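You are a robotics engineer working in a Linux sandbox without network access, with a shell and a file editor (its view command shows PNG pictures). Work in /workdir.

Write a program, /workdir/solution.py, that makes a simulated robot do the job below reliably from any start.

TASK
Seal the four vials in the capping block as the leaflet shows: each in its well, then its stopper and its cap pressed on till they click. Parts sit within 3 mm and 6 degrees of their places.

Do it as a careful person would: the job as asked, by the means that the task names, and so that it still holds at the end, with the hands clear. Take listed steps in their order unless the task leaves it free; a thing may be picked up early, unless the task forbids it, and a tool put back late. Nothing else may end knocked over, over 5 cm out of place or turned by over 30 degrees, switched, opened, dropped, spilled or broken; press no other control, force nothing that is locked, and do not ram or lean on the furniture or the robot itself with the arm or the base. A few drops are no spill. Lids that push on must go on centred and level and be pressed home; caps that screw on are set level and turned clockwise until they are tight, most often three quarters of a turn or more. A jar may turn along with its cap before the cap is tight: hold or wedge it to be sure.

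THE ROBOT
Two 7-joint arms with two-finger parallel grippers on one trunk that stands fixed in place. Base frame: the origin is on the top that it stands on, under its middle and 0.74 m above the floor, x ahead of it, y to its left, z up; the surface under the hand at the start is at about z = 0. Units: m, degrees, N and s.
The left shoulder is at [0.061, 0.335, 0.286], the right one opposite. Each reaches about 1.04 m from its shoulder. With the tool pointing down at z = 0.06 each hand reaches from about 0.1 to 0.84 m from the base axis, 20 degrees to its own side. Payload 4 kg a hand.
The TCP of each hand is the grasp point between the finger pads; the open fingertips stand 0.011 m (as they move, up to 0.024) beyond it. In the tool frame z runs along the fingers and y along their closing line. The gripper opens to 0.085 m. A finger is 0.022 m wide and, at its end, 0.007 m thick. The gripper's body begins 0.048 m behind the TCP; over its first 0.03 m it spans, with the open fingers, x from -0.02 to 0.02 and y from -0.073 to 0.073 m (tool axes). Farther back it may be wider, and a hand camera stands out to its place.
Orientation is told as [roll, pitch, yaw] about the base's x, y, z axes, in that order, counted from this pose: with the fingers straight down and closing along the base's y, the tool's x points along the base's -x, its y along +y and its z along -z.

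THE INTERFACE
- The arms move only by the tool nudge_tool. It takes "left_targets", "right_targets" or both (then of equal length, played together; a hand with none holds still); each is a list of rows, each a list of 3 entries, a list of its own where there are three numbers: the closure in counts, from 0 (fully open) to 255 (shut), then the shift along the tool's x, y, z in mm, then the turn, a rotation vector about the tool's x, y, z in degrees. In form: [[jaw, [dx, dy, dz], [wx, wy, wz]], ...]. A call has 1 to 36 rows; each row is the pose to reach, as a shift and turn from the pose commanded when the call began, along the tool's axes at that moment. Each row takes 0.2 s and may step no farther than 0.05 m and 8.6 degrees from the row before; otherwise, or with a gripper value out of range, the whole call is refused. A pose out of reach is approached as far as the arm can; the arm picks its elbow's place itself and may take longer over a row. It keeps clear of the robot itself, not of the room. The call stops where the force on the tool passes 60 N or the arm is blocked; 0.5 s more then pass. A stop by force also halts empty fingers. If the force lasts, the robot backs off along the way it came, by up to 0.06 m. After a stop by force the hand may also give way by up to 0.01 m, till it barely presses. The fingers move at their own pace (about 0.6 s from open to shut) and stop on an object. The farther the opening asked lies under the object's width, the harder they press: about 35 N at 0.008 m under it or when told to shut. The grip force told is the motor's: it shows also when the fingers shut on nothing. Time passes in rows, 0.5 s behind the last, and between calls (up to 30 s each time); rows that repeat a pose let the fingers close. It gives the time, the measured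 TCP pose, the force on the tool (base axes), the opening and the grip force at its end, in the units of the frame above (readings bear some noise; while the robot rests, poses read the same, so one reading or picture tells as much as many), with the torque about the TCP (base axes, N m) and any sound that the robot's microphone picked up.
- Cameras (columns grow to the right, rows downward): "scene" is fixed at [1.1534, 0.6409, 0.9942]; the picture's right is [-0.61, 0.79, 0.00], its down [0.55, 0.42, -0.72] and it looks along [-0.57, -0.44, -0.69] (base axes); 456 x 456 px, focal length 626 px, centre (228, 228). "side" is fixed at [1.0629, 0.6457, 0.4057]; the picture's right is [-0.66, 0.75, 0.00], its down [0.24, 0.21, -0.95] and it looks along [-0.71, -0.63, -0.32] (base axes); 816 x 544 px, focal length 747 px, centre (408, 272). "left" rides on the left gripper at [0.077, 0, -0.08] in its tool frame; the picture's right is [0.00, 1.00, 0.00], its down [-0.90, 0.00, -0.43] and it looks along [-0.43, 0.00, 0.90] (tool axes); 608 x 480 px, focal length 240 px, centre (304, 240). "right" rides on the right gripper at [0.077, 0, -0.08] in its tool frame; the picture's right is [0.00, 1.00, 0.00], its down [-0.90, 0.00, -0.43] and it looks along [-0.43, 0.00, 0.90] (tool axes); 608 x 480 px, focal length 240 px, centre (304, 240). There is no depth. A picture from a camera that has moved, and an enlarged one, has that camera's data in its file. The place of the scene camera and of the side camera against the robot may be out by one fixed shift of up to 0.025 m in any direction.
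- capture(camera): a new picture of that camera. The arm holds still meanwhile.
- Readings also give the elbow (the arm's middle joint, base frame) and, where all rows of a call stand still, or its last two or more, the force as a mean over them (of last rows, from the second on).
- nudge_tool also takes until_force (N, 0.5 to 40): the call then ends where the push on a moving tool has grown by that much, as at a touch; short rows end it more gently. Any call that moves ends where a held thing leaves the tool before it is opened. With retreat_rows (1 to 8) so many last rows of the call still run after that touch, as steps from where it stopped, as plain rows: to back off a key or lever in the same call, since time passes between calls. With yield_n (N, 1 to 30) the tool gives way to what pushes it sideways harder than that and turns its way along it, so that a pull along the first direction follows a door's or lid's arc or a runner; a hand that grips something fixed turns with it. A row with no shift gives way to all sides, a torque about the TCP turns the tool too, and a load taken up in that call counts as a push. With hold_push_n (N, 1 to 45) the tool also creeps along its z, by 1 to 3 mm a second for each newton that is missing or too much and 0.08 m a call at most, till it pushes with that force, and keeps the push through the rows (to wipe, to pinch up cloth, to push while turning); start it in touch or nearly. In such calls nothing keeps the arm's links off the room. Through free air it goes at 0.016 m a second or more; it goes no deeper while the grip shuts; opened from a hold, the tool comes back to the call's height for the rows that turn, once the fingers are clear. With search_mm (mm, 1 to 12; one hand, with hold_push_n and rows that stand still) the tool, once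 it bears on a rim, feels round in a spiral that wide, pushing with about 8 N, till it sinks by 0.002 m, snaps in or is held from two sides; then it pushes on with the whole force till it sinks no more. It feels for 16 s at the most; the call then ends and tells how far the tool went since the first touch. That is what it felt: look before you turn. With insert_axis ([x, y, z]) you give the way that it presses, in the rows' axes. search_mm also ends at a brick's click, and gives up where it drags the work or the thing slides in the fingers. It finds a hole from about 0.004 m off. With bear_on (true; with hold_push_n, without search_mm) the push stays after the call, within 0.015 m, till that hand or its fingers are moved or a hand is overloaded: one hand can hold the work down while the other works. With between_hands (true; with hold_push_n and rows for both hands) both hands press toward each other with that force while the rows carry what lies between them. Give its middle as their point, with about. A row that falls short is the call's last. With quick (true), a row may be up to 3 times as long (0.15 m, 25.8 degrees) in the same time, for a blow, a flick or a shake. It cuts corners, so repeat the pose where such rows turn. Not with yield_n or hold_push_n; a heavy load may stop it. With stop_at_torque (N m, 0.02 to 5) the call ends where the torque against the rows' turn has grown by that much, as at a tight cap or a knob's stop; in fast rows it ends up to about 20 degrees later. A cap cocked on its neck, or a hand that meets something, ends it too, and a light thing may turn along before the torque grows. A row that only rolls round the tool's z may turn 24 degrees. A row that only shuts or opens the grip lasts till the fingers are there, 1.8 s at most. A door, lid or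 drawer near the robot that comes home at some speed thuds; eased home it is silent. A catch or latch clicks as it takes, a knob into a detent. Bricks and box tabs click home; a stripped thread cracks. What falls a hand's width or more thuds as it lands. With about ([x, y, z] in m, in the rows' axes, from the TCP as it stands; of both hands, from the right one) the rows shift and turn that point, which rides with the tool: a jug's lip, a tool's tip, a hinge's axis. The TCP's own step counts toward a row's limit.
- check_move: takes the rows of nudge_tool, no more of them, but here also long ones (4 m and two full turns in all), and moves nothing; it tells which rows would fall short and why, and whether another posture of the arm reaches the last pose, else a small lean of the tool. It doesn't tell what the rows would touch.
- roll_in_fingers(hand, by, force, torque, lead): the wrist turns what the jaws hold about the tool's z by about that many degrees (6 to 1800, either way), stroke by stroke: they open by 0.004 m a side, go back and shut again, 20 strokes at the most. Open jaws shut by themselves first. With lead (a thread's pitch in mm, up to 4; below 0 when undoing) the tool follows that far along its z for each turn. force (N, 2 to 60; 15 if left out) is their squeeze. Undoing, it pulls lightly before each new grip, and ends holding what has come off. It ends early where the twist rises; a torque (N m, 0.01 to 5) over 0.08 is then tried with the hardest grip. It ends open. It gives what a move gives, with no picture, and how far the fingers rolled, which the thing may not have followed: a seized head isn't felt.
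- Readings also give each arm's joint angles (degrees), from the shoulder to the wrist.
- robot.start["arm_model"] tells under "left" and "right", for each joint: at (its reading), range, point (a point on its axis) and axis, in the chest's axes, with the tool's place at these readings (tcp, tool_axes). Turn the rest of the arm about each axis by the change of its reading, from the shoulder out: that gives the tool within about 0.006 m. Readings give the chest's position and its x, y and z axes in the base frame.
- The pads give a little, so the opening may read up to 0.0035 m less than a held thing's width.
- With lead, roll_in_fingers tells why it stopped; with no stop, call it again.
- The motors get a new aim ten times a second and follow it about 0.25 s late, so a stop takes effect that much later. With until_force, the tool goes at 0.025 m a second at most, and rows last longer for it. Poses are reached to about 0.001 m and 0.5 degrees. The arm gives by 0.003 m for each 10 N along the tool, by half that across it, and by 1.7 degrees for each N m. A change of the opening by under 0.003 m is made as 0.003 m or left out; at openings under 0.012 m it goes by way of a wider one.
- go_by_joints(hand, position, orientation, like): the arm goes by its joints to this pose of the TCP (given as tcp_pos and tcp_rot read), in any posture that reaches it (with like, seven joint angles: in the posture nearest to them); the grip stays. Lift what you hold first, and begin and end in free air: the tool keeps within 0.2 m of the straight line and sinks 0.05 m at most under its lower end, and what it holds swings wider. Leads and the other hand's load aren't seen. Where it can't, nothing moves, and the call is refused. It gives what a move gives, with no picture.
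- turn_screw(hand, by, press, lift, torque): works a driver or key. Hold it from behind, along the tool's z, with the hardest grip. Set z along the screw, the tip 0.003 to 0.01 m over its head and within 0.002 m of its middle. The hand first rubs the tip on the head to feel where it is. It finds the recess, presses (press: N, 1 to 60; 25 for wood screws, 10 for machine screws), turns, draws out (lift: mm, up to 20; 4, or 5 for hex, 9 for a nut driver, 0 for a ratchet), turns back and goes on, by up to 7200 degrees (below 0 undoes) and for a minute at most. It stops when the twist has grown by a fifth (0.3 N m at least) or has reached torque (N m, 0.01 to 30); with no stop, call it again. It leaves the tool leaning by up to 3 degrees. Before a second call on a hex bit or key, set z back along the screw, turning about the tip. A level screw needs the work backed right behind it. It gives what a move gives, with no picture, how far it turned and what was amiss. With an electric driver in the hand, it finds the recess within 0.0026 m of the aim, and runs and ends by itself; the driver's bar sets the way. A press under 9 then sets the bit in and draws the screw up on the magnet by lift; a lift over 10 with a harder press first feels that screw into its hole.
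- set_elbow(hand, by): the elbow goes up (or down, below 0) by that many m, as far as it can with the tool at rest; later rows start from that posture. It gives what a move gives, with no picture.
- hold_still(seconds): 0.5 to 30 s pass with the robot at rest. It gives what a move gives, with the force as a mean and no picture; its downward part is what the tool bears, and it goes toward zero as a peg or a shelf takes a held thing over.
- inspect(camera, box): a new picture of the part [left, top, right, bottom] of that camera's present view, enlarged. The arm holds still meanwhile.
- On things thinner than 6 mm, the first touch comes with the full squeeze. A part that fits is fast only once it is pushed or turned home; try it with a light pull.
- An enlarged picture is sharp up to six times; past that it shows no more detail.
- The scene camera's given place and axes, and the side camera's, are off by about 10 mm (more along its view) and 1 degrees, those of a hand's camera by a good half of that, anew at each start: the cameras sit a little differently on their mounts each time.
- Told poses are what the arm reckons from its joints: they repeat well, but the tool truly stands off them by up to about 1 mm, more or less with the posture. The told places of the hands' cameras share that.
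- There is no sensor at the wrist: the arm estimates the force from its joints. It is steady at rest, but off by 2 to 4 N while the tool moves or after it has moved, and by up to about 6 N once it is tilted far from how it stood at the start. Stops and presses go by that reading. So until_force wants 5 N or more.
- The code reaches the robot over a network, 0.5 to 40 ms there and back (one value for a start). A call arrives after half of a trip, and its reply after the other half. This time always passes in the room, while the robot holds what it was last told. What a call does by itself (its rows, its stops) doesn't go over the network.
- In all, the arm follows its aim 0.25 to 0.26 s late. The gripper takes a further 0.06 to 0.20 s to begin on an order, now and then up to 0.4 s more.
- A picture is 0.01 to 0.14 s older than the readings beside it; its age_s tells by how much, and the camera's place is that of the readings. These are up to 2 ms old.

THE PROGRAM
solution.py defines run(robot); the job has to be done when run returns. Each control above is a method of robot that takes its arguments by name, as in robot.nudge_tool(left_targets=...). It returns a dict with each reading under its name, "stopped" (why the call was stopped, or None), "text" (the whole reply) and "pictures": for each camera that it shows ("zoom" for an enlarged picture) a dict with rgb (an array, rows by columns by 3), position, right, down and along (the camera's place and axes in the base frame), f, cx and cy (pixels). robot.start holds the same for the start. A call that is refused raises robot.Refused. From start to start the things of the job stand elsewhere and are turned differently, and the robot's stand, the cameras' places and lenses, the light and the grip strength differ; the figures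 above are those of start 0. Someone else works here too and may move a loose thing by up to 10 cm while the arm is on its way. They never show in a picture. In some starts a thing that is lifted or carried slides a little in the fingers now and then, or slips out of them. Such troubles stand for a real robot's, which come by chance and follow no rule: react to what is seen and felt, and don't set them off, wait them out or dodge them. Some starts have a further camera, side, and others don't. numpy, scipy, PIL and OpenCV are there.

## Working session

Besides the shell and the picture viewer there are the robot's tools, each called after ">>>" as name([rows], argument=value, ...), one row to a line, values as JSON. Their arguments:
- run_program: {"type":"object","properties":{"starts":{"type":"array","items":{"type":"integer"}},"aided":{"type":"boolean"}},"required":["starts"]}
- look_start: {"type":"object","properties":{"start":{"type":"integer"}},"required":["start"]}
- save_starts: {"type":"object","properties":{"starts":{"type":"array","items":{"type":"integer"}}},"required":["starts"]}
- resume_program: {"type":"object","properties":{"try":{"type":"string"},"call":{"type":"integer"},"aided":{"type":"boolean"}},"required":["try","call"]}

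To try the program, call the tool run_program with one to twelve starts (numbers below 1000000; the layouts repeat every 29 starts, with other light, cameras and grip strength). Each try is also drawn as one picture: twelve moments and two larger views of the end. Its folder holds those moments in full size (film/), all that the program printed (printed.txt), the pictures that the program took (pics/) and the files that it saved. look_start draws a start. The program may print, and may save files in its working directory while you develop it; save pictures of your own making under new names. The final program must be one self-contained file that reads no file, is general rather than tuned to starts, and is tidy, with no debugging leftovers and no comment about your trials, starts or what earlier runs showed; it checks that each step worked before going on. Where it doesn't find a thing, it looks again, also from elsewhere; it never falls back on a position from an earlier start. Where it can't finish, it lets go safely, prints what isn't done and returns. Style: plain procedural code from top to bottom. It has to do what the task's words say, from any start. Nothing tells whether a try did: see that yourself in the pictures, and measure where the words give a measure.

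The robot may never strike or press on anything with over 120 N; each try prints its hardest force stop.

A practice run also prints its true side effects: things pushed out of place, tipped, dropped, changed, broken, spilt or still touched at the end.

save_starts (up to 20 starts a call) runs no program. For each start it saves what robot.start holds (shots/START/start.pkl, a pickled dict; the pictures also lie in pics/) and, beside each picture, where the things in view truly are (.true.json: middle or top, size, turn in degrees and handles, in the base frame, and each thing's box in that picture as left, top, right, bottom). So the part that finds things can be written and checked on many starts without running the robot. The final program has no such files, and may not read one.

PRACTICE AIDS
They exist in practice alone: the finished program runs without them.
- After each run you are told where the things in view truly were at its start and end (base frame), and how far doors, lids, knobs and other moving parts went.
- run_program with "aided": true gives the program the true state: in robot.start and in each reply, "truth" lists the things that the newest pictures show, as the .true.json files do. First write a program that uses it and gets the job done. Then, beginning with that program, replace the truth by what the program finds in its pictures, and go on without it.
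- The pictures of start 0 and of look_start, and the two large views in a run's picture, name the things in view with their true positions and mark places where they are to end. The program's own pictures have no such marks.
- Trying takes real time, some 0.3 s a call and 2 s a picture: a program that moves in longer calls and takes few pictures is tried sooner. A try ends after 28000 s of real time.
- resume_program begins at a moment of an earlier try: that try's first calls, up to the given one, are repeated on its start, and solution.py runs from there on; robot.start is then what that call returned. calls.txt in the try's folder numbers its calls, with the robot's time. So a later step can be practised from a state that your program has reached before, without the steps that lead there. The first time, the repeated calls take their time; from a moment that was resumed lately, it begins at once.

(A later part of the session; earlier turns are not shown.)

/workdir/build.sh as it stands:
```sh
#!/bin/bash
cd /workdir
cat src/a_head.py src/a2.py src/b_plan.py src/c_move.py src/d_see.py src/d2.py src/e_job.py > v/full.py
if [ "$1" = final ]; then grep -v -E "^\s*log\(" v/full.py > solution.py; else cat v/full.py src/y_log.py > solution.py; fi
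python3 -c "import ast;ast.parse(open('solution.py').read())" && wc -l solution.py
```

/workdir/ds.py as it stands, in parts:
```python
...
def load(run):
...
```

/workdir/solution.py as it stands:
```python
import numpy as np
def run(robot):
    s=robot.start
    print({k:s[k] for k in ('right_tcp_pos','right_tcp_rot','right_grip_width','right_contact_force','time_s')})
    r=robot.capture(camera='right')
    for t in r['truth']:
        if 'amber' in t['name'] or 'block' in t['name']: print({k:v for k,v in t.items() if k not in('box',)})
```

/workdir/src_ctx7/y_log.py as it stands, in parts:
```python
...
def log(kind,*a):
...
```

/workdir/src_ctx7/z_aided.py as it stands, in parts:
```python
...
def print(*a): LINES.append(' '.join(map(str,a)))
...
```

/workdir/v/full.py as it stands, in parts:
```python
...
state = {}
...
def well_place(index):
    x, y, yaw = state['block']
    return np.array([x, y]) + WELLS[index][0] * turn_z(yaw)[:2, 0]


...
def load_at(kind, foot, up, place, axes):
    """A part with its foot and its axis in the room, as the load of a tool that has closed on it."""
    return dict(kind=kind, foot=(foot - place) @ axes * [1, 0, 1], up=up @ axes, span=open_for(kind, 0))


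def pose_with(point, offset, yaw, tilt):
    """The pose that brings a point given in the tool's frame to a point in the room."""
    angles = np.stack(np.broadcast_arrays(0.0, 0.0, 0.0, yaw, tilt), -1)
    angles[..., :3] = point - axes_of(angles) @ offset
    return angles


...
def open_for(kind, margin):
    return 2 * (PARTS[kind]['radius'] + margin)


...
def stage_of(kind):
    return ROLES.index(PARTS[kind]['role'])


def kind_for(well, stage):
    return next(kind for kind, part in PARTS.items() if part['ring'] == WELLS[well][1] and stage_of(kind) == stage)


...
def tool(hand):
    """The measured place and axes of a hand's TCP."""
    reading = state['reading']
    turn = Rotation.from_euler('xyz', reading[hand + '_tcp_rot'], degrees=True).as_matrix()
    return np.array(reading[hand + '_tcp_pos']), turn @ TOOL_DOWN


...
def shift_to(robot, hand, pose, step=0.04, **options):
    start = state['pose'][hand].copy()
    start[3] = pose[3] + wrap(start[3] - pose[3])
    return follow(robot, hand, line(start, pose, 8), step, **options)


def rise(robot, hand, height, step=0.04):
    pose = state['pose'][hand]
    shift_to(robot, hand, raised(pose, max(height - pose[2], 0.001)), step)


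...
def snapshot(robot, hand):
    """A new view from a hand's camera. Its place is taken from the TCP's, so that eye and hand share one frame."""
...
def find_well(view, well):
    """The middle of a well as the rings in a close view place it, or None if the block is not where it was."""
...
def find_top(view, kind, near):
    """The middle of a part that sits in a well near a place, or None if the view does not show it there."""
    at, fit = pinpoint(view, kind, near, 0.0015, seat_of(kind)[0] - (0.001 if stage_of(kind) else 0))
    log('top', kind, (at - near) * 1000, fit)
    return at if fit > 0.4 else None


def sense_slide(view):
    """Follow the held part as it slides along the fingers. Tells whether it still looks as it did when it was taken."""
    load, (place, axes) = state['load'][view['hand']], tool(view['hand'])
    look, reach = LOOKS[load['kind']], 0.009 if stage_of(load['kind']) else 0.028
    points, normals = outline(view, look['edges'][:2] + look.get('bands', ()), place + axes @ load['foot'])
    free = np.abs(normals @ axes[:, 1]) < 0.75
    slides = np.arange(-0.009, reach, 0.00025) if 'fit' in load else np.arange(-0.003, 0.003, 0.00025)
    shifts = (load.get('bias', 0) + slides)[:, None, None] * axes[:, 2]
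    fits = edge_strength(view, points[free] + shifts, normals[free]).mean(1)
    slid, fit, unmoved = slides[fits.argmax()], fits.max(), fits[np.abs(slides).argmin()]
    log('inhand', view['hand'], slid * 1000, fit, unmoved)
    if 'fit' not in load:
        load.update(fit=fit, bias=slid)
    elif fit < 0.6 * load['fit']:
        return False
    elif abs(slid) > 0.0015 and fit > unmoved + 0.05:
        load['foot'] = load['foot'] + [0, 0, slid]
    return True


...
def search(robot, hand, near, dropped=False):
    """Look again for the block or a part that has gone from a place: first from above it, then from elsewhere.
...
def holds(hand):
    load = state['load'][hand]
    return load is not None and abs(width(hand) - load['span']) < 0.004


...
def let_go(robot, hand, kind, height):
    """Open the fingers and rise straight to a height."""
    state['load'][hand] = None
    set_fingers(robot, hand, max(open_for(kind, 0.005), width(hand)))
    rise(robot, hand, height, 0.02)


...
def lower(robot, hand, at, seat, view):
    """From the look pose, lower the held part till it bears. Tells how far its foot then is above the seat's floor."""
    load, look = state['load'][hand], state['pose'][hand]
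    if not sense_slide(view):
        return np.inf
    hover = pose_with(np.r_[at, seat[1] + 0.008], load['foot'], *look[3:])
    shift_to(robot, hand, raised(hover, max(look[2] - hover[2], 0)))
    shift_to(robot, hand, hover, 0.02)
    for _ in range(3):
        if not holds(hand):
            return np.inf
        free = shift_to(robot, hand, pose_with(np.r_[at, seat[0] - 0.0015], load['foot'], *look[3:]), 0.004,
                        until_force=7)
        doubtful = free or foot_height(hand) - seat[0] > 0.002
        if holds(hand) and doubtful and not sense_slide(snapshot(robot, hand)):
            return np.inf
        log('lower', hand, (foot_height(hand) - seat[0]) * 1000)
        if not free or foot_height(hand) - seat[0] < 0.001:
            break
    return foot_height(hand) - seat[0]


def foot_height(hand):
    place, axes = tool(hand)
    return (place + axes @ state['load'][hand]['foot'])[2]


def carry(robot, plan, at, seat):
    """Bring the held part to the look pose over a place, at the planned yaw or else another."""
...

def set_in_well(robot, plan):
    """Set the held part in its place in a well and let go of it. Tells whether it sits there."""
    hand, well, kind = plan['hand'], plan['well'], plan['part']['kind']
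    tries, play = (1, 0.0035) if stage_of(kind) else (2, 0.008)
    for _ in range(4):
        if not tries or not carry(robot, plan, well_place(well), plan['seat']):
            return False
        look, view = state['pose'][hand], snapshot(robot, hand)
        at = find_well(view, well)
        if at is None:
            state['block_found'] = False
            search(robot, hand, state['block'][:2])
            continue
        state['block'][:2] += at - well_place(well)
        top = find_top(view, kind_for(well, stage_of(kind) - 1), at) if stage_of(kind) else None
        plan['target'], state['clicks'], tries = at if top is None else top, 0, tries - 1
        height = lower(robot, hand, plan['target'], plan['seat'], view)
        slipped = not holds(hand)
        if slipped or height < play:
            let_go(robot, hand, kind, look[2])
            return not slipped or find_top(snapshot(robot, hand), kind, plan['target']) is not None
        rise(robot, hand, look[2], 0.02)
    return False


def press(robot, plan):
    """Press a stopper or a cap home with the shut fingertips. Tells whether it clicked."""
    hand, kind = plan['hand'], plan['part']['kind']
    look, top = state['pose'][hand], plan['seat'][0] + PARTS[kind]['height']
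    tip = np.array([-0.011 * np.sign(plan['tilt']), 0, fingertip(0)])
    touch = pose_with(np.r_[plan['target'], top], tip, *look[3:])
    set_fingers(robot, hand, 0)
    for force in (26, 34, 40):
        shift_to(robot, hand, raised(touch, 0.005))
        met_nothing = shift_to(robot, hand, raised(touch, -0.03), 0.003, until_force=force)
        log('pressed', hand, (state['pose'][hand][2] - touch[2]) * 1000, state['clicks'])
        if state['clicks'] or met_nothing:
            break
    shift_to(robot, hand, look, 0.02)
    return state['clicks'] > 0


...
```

```bash
cd /workdir && python3 - <<'E'
s=open('src/e_job.py').read()
s=s.replace("""        free = shift_to(robot, hand, pose_with(np.r_[at, seat[0] - 0.0015], load['foot'], *look[3:]), 0.004,
""","""        free = shift_to(robot, hand, pose_with(np.r_[at, seat[0] - 0.0015], sure_foot(load), *look[3:]), 0.004,
""")
s=s.replace("""def foot_height(hand):
    place, axes = tool(hand)
    return (place + axes @ state['load'][hand]['foot'])[2]
""","""def sure_foot(load):
    \"\"\"The held part's foot with only a short slide counted, as a slide sideways looks like a long one down.\"\"\"
    return load['foot'] - [0, 0, max(load['slid'] - (0.003 if stage_of(load['kind']) else 0.006), 0)]


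def foot_height(hand):
    place, axes = tool(hand)
    return (place + axes @ sure_foot(state['load'][hand]))[2]
""")
a=s.index("def set_in_well"); b=s.index("def press(")
s=s[:a]+'''def set_in_well(robot, plan):
    """Set the held part in its place in a well and let go of it. Tells whether it sits there."""
    hand, well, kind = plan['hand'], plan['well'], plan['part']['kind']
    for _ in range(3):
        if not carry(robot, plan, well_place(well), plan['seat']):
            return False
        look, view = state['pose'][hand], snapshot(robot, hand)
        at = find_well(view, well)
        if at is not None:
            break
        state['block_found'] = False
        search(robot, hand, state['block'][:2])
    else:
        return False
    state['block'][:2] += at - well_place(well)
    top = find_top(view, kind_for(well, stage_of(kind) - 1), at) if stage_of(kind) else None
    plan['target'], state['clicks'] = at if top is None else top, 0
    height = lower(robot, hand, plan['target'], plan['seat'], view)
    slipped = not holds(hand)
    if not slipped and height > (0.0035 if stage_of(kind) else 0.008):
        rise(robot, hand, look[2], 0.02)
        return False
    let_go(robot, hand, kind, look[2])
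    return not slipped or find_top(snapshot(robot, hand), kind, plan['target']) is not None


'''+s[b:]
open('src/e_job.py','w').write(s)
s=open('src/d_see.py').read()
s=s.replace("        load['foot'] = load['foot'] + [0, 0, slid]\n","        load.update(foot=load['foot'] + [0, 0, slid], slid=load['slid'] + slid)\n")
open('src/d_see.py','w').write(s)
s=open('src/b_plan.py').read()
s=s.replace("up=up @ axes, span=open_for(kind, 0))","up=up @ axes, span=open_for(kind, 0), slid=0)")
open('src/b_plan.py','w').write(s)
E
grep -n "dict(kind=kind, foot\|foot=" src/*.py | cut -c1-170
cat > src/z_side.py <<'E'


# practice drill: the part sits a few mm sideways of where the program believes it
_pick=pick; SEEN={}
def pick(robot,plan):
    ok=_pick(robot,plan); kind=plan['part']['kind']
    if ok and plan['well'] is not None and kind not in SEEN:
        rng=np.random.default_rng(int(abs(plan['part']['at'][0])*1e6))
        d=rng.choice([-1,1])*(rng.uniform(0.003,0.006) if 'vial' in kind else rng.uniform(0.002,0.004)); SEEN[kind]=d
        L=state['load'][plan['hand']]; L['foot']=L['foot']-[d,0,0]
        log('note','SIDE',kind,d*1000)
    return ok
E
./build.sh && python3 - <<'E'
s=open('/workdir/v/full.py').read()+open('/workdir/src/z_side.py').read()+open('/workdir/src/y_log.py').read()
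open('/workdir/solution.py','w').write(s)
E
```

```text
src/b_plan.py:304:    return dict(kind=kind, foot=(foot - place) @ axes * [1, 0, 1], up=up @ axes, span=open_for(kind, 0), slid=0)
src/d_see.py:255:        load.update(foot=load['foot'] + [0, 0, slid], slid=load['slid'] + slid)
src/z_aided.py:78:                r2=routes(h,a[1],b[0],0.05,load=dict(kind=k,foot=foot_in_hand(k,t['tilt'])),idle=parking(other(h)))
src/z_aided.py:103:            pl,ax=tool(h); foot=(np.r_[p['at'],0]-pl)@ax; foot[1]=0
src/z_aided.py:105:            state['parts']=[q for q in state['parts'] if q is not p]; state['load'][h]=dict(kind=k,foot=foot)
1671 solution.py
```

>>> run_program(starts=[0,1,5,26], aided=true)

```text
start 0: the program ran to its end; ended at 513 s after 472 calls; force stops 0; side effects: none; picture: runs/043_start0/film.png
truly, at the start (base frame, m): vial capping block middle [0.375, 0.1, 0.013], turned -180.0 degrees; large clear vial middle [0.501, -0.038, 0.044], turned 48.0 degrees; small amber vial middle [0.576, 0.259, 0.035], turned 58.0 degrees; small amber vial middle [0.699, 0.227, 0.035], turned 179.0 degrees; large clear vial middle [0.713, -0.037, 0.044], turned -5.0 degrees; orange vial stopper middle [0.517, 0.18, 0.006], turned 51.0 degrees; blue vial cap middle [0.27, -0.052, 0.007], turned -53.0 degrees; black vial stopper middle [0.134, -0.035, 0.006], turned 95.0 degrees; red vial cap middle [0.27, 0.203, 0.007], turned 113.0 degrees; black vial stopper middle [0.073, 0.067, 0.006], turned -173.0 degrees; red vial cap middle [0.184, 0.105, 0.007], turned 78.0 degrees; orange vial stopper middle [0.012, -0.083, 0.006], turned 58.0 degrees; blue vial cap middle [0.406, 0.195, 0.007], turned -58.0 degrees; vial sealing leaflet middle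 [0.39, -0.241, 0.133], turned -174.0 degrees
truly, at the end (base frame, m): vial capping block middle [0.375, 0.1, 0.013], turned -180.0 degrees; large clear vial middle [0.477, 0.1, 0.05], turned 63.0 degrees; small amber vial middle [0.342, 0.1, 0.041], turned 28.0 degrees; small amber vial middle [0.409, 0.101, 0.041], turned 157.0 degrees; large clear vial middle [0.273, 0.1, 0.05], turned 32.0 degrees; orange vial stopper middle [0.477, 0.1, 0.092], turned 53.0 degrees; blue vial cap middle [0.477, 0.1, 0.094], turned -23.0 degrees; black vial stopper middle [0.409, 0.101, 0.074], turned 82.0 degrees; red vial cap middle [0.342, 0.1, 0.078], turned 100.0 degrees; black vial stopper middle [0.342, 0.1, 0.074], turned 165.0 degrees; red vial cap middle [0.409, 0.101, 0.076], turned 55.0 degrees; orange vial stopper middle [0.273, 0.1, 0.092], turned 111.0 degrees; blue vial cap middle [0.273, 0.1, 0.094], turned -78.0 degrees
All four vials are sealed.

start 1: the program ran to its end; ended at 468 s after 450 calls; force stops 0; side effects: none; picture: runs/043_start1/film.png
truly, at the start (base frame, m): vial capping block middle [0.363, 0.098, 0.013], turned -178.0 degrees; large clear vial middle [0.627, 0.076, 0.044], turned 127.0 degrees; small amber vial middle [0.422, 0.199, 0.035], turned 82.0 degrees; small amber vial middle [0.746, 0.237, 0.035], turned 70.0 degrees; large clear vial middle [0.727, 0.021, 0.044], turned 11.0 degrees; orange vial stopper middle [0.337, 0.184, 0.006], turned 167.0 degrees; blue vial cap middle [0.402, -0.058, 0.007], turned -104.0 degrees; black vial stopper middle [0.495, -0.097, 0.006], turned -61.0 degrees; red vial cap middle [0.24, -0.042, 0.007], turned -108.0 degrees; black vial stopper middle [0.175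, 0.126, 0.006], turned 19.0 degrees; red vial cap middle [0.138, -0.041, 0.007], turned 121.0 degrees; orange vial stopper middle [0.091, 0.118, 0.006], turned 128.0 degrees; blue vial cap middle [0.256, 0.203, 0.007], turned 160.0 degrees; vial sealing leaflet middle [0.428, -0.25, 0.133], turned 174.0 degrees; cracked brown pump rotor middle [0.815, -0.07, 0.018], turned -180.0 degrees
truly, at the end (base frame, m): vial capping block middle [0.363, 0.098, 0.013], turned -178.0 degrees; large clear vial middle [0.465, 0.101, 0.05], turned 121.0 degrees; small amber vial middle [0.397, 0.1, 0.041], turned 66.0 degrees; small amber vial middle [0.329, 0.097, 0.041], turned 41.0 degrees; large clear vial middle [0.261, 0.095, 0.05], turned 57.0 degrees; orange vial stopper middle [0.465, 0.101, 0.092], turned 169.0 degrees; blue vial cap middle [0.465, 0.102, 0.096], turned -97.0 degrees; black vial stopper middle [0.397, 0.1, 0.074], turned -57.0 degrees; red vial cap middle [0.329, 0.097, 0.076], turned -86.0 degrees; black vial stopper middle [0.329, 0.097, 0.074], turned 7.0 degrees; red vial cap middle [0.397, 0.1, 0.078], turned 98.0 degrees; orange vial stopper middle [0.261, 0.095, 0.092], turned 103.0 degrees; blue vial cap middle [0.261, 0.095, 0.094], turned 145.0 degrees
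All four vials are sealed.

start 5: the program ran to its end; ended at 553 s after 497 calls; force stops 0; side effects: none; picture: runs/043_start5/film.png
truly, at the start (base frame, m): vial capping block middle [0.183, 0.025, 0.013], turned -99.0 degrees; large clear vial middle [0.251, 0.254, 0.044], turned -60.0 degrees; small amber vial middle [0.362, 0.341, 0.035], turned -68.0 degrees; small amber vial middle [0.163, 0.375, 0.035], turned -79.0 degrees; large clear vial middle [0.416, 0.264, 0.044], turned 99.0 degrees; orange vial stopper middle [0.309, -0.067, 0.006], turned -164.0 degrees; blue vial cap middle [0.17, -0.247, 0.007], turned -95.0 degrees; black vial stopper middle [0.278, 0.005, 0.006], turned -46.0 degrees; red vial cap middle [0.326, -0.286, 0.007], turned -106.0 degrees; black vial stopper middle [0.398, 0.006, 0.006], turned -165.0 degrees; red vial cap middle [0.267, -0.159, 0.007], turned -4.0 degrees; orange vial stopper middle [0.348, 0.113, 0.006], turned 79.0 degrees; blue vial cap middle [0.178, -0.392, 0.007], turned -79.0 degrees; vial sealing leaflet middle [0.55, -0.058, 0.133], turned -86.0 degrees
truly, at the end (base frame, m): vial capping block middle [0.183, 0.025, 0.013], turned -99.0 degrees; large clear vial middle [0.199, 0.126, 0.05], turned -60.0 degrees; small amber vial middle [0.178, -0.009, 0.041], turned -142.0 degrees; small amber vial middle [0.189, 0.059, 0.041], turned -139.0 degrees; large clear vial middle [0.168, -0.076, 0.05], turned 106.0 degrees; orange vial stopper middle [0.199, 0.126, 0.092], turned -134.0 degrees; blue vial cap middle [0.199, 0.126, 0.094], turned -72.0 degrees; black vial stopper middle [0.178, -0.009, 0.074], turned -31.0 degrees; red vial cap middle [0.189, 0.059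, 0.076], turned -89.0 degrees; black vial stopper middle [0.189, 0.059, 0.074], turned -137.0 degrees; red vial cap middle [0.178, -0.009, 0.078], turned -4.0 degrees; blue vial cap middle [0.168, -0.076, 0.094], turned -49.0 degrees; syrup pump leaflet middle [0.549, 0.645, 0.133], turned -90.0 degrees; white pump rotor middle [0.37, 0.555, 0.018], turned -90.0 degrees; brass pump nut middle [0.37, 0.685, 0.007], turned 180.0 degrees
All four vials are sealed.

start 26: the program ran to its end; ended at 579 s after 536 calls; force stops 0; side effects: none; picture: runs/043_start26/film.png
truly, at the start (base frame, m): vial capping block middle [0.2, -0.025, 0.013], turned -90.0 degrees; large clear vial middle [0.32, 0.163, 0.044], turned -138.0 degrees; small amber vial middle [0.198, 0.243, 0.035], turned -164.0 degrees; small amber vial middle [0.14, 0.17, 0.035], turned 141.0 degrees; large clear vial middle [0.347, 0.283, 0.044], turned -65.0 degrees; orange vial stopper middle [0.105, 0.076, 0.006], turned -84.0 degrees; blue vial cap middle [0.336, -0.131, 0.007], turned -40.0 degrees; black vial stopper middle [0.273, 0.311, 0.006], turned 120.0 degrees; red vial cap middle [0.384, 0.012, 0.007], turned 37.0 degrees; black vial stopper middle [0.126, -0.18, 0.006], turned -68.0 degrees; red vial cap middle [0.054, -0.091, 0.007], turned 159.0 degrees; orange vial stopper middle [0.31, -0.039, 0.006], turned 145.0 degrees; blue vial cap middle [0.288, 0.035, 0.007], turned -155.0 degrees; vial sealing leaflet middle [0.536, -0.052, 0.133], turned -92.0 degrees; cracked brown pump rotor middle [0.37, 0.415, 0.018], turned -90.0 degrees
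truly, at the end (base frame, m): vial capping block middle [0.2, -0.025, 0.013], turned -90.0 degrees; large clear vial middle [0.2, -0.127, 0.05], turned 175.0 degrees; small amber vial middle [0.2, -0.059, 0.041], turned -179.0 degrees; small amber vial middle [0.2, 0.008, 0.041], turned 141.0 degrees; large clear vial middle [0.2, 0.077, 0.05], turned -57.0 degrees; orange vial stopper middle [0.2, 0.077, 0.092], turned -92.0 degrees; blue vial cap middle [0.2, 0.077, 0.094], turned -2.0 degrees; black vial stopper middle [0.2, 0.008, 0.074], turned 115.0 degrees; red vial cap middle [0.2, -0.059, 0.076], turned 16.0 degrees; black vial stopper middle [0.2, -0.059, 0.074], turned -77.0 degrees; red vial cap middle [0.2, 0.008, 0.076], turned -180.0 degrees; orange vial stopper middle [0.2, -0.127, 0.092], turned 131.0 degrees; blue vial cap middle [0.2, -0.127, 0.094], turned -175.0 degrees; syrup pump leaflet middle [0.549, 0.595, 0.133], turned -90.0 degrees; brass pump nut middle [0.37, 0.635, 0.007], turned 180.0 degrees; brass pump nut middle [0.37, 0.575, 0.007], turned 180.0 degrees
All four vials are sealed.
```

```bash
cd /workdir && cat > p34.py <<'E'
import glob,re,sys
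for run in sorted(r for a in sys.argv[1:] for r in glob.glob('runs/'+a+'*')):
    L=open(run+'/log.txt').read().split('\n'); on=False; print(run); out=''
    for l in L:
        s=re.sub(r'\s+',' ',l.strip()); w=s.split()
        if not w: continue
        if 'SIDE' in s: on=True; out=' '+s[10:]+':'
        elif on and w[0]=='PLAN': print(out,'| next',' '.join(w[1:3])); on=False
        elif on and w[0]=='INHAND': m=re.search(r'TRUE \[(.*)\] tilt (\d+)',s); out+=' s%s(%s/%s)'%(w[2],w[3],w[4])+('t'+m[2] if m and int(m[2])>3 else '')
        elif on and w[0]=='LOWER': out+=' LOW'+w[2]
        elif on and w[0]=='PRESSED': out+=' PRESS%s,%s'%(w[2],w[3])
        elif on and w[0]=='NOTE': out+=' '+s[:40]
    if on: print(out)
E
python3 p34.py 043
```

```text
runs/043_start0
 clear vial -4.72: s2.00(0.34/0.25) s27.00(0.38/0.27) LOW13.68 s-3.50(0.25/0.22) NOTE examined clear vial [ 0.5 -0.037] [ | next clear vial
 amber vial -3.50: s-4.75(0.38/0.24) s17.00(0.39/0.35) LOW5.42 | next amber vial
 orange stopper 3.28: s3.75(0.55/0.12) s0.25(0.46/0.46) LOW3.79 s0.00(0.56/0.56) s0.25(0.44/0.44) LOW-1.91 | next orange stopper
 black stopper -3.02: s-2.50(0.57/0.17) s-0.50(0.68/0.57) LOW3.02 PRESS-0.96,1 | next black stopper
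 blue cap -2.49: s-2.50(0.44/0.21) s0.75(0.39/0.37)t5 LOW3.01 s0.75(0.38/0.36)t5 LOW3.01 s0.75(0.38/0.36)t5 LOW2.91 PRESS-0.99,1 | next blue cap
 red cap 2.93: s3.25(0.50/0.12) s-2.50(0.36/0.23)t15 LOW5.56 s0.50(0.34/0.34)t14 s3.50(0.35/0.34)t14 LOW2.65 | next red cap
runs/043_start1
 clear vial 3.23: s5.75(0.45/0.17) s0.00(0.42/0.42) LOW-1.64 | next amber vial
 amber vial -5.97: s-4.75(0.33/0.26) s0.75(0.39/0.38) LOW24.65 s-5.00(0.33/0.29) s-5.25(0.32/0.30) LOW4.75 | next amber vial
 black stopper -3.11: s-2.25(0.41/0.20)t6 s-0.50(0.65/0.56)t6 LOW3.45 PRESS-0.79,1 | next orange stopper
 orange stopper -2.13: s-2.25(0.50/0.16) s0.00(0.55/0.55) LOW3.35 PRESS-0.89,1 | next orange stopper
 blue cap 3.25: s4.00(0.41/0.06) s-0.25(0.37/0.37) LOW6.70 s0.00(0.46/0.46) s0.25(0.36/0.36) LOW-2.00 | next blue cap
 red cap -3.71: s-4.50(0.41/0.08) s1.25(0.54/0.44) LOW14.93 s0.50(0.41/0.36) s0.00(0.36/0.36) LOW4.89 | next red cap
runs/043_start26
 clear vial -5.77: s25.00(0.37/0.25) s-0.50(0.44/0.42) LOW13.58 s-1.00(0.30/0.22) s-0.75(0.32/0.28) LOW-1.30 | next clear vial
 amber vial 5.85: s4.25(0.34/0.24) s6.00(0.35/0.33) LOW15.43 s5.00(0.37/0.35) s0.00(0.36/0.36) LOW-1.73 | next amber vial
 black stopper -2.29: s-2.25(0.48/0.20) s0.25(0.46/0.45) LOW9.15 s-0.75(0.46/0.43) s0.25(0.45/0.44) LOW2.35 s0.25(0.45/0.44) LOW2.25 s0.50(0.46/0.44) LOW2.25 | next orange stopper
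 orange stopper -2.69: s-2.25(0.35/0.19)t4 s0.00(0.57/0.57)t4 LOW4.06 s-1.25(0.43/0.33)t4 s-1.50(0.44/0.40)t4 LOW2.25 | next orange stopper
 red cap -3.32: s-3.25(0.37/0.11) s2.25(0.53/0.22)t13 LOW9.71 s-6.25(0.36/0.21)t13 s3.00(0.35/0.21) LOW4.05 | next blue cap
 blue cap 3.38: s4.00(0.41/0.15) s-3.50(0.29/0.23)t12 s-7.25(0.35/0.20)t12 s4.25(0.39/0.12)t4 LOW1.40 | next blue cap
runs/043_start5
 clear vial 3.33: s5.50(0.49/0.19) s27.25(0.43/0.36) LOW10.91 s-6.75(0.35/0.28) s-0.25(0.36/0.35) LOW-1.51 | next clear vial
 amber vial 5.07: s3.50(0.37/0.23) s0.25(0.40/0.39) LOW16.60 s-0.25(0.39/0.37) s0.25(0.41/0.41) LOW-1.81 | next amber vial
 orange stopper -3.46: s-7.75(0.40/0.05) s4.75(0.41/0.25) LOW9.88 s-4.25(0.38/0.31) s4.25(0.49/0.28) LOW2.89 | next black stopper
 black stopper 3.57: s4.25(0.77/0.15) s0.25(0.51/0.51) LOW-1.61 PRESS-0.79,1 | next orange stopper
 red cap -3.66: s-3.75(0.44/0.17) s1.25(0.38/0.28)t13 LOW5.85 s-5.50(0.45/0.14)t13 s5.00(0.48/0.21) LOW6.27 | next red cap
 blue cap -2.17: s-2.50(0.44/0.05) s-1.75(0.35/0.18)t16 LOW7.70 s-5.00(0.36/0.04)t16 s7.00(0.32/0.09) LOW3.75 | next blue cap
```

```bash
cd /workdir && python3 - <<'E'
import pickle,glob,re,numpy as np
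from collections import Counter
C=Counter()
for run in sorted(glob.glob('runs/03[045]*')+glob.glob('runs/043*')):
    R=pickle.load(open(run+'/rec.pkl','rb')); last={}
    for i,r in enumerate(R):
        for t in r['truth'] or []:
            if 'vial cap' in t['name'] and 'block' not in t['name'] and 0.07<t['centre'][2]<0.1 and not r['load']: last[t['name'],tuple(np.round(t['centre'][:2],2))]=(t['centre'][2],tuple(t['foot_top_z']),t['tilt'])
    for k,v in last.items(): C[k[0][:3],v]+=1
for k,v in sorted(C.items()): print(k,v)
E
grep -E "PLAN|PRESSED|LOWER|heard|snap" runs/043_start1/log.txt | sed -E 's/ +/ /g' | tail -24 | cut -c1-210
```

```text
('blu', (0.094, (0.088, 0.101), 0)) 52
('blu', (0.096, (0.089, 0.102), 0)) 6
('red', (0.076, (0.07, 0.083), 0)) 53
('red', (0.078, (0.071, 0.084), 0)) 6
 PLAN blue cap [0.255 0.202] 3 right 0 -142.50 -165.00 0.25 [0.465 0.103]
 LOWER right 6.70
 LOWER right -2.00
 PLAN blue cap [ 0.402 -0.058] 3 right 0 -172.50 -165.00 0.29 [0.466 0.102]
 LOWER right 0.90
 358.7 r n1 -> [ 0.466 0.102 0.113 195. 0. ] err [0.1 0.4 0.3] F[-0.8, -0.2, 1.0] w0.0460 g0 elb0.024 snap
 PRESSED right 0.61 1
 PLAN red cap [ 0.24 -0.043] 2 right 0 -150.00 -157.50 0.34 [0.397 0.1 ]
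 LOWER right 14.93
 LOWER right 4.89
 PLAN red cap [ 0.138 -0.042] 2 right 0 -157.50 -180.00 0.80 [0.397 0.1 ]
 LOWER right 1.00
 LOWER right 1.00
 LOWER right 1.00
 405.8 r n1 -> [ 0.398 0.1 0.095 180. 0. ] err [ 0.3 -0. 0.1] F[-0.6, -0.4, 0.6] w0.0420 g0 elb0.021 snap
 PRESSED right 0.71 1
 PLAN red cap [ 0.241 -0.041] 1 left 0 112.50 135.00 0.87 [0.33 0.098]
 LOWER left 1.00
 443.3 l n12 {'until_force': 26} -> [ 0.329 0.097 0.078 135. 0. ] err [ 0.7 -1.4 29. ] F[-0.1, 0.6, 2.3] w0.0000 g35 elb0.030 stopped in row 8 (left hand): the force on the tool changed by as much as was asked;
 PRESSED left -0.99 1
 PLAN blue cap [0.257 0.204] 0 left -12 142.50 127.50 1.10 [0.261 0.095]
 LOWER left 0.99
 463.1 l n12 {'until_force': 26} -> [ 0.256 0.099 0.098 127.5 -12. ] err [ 0.7 -0.9 28.8] F[0.5, 0.1, 2.9] w0.0000 g35 elb0.034 stopped in row 7 (left hand): the force on the tool changed by as much as was aske
 PRESSED left -1.16 1
```

```bash
cd /workdir && ./build.sh && rm -rf src_ctx8 && cp -r src src_ctx8
```

```text
1671 solution.py
```

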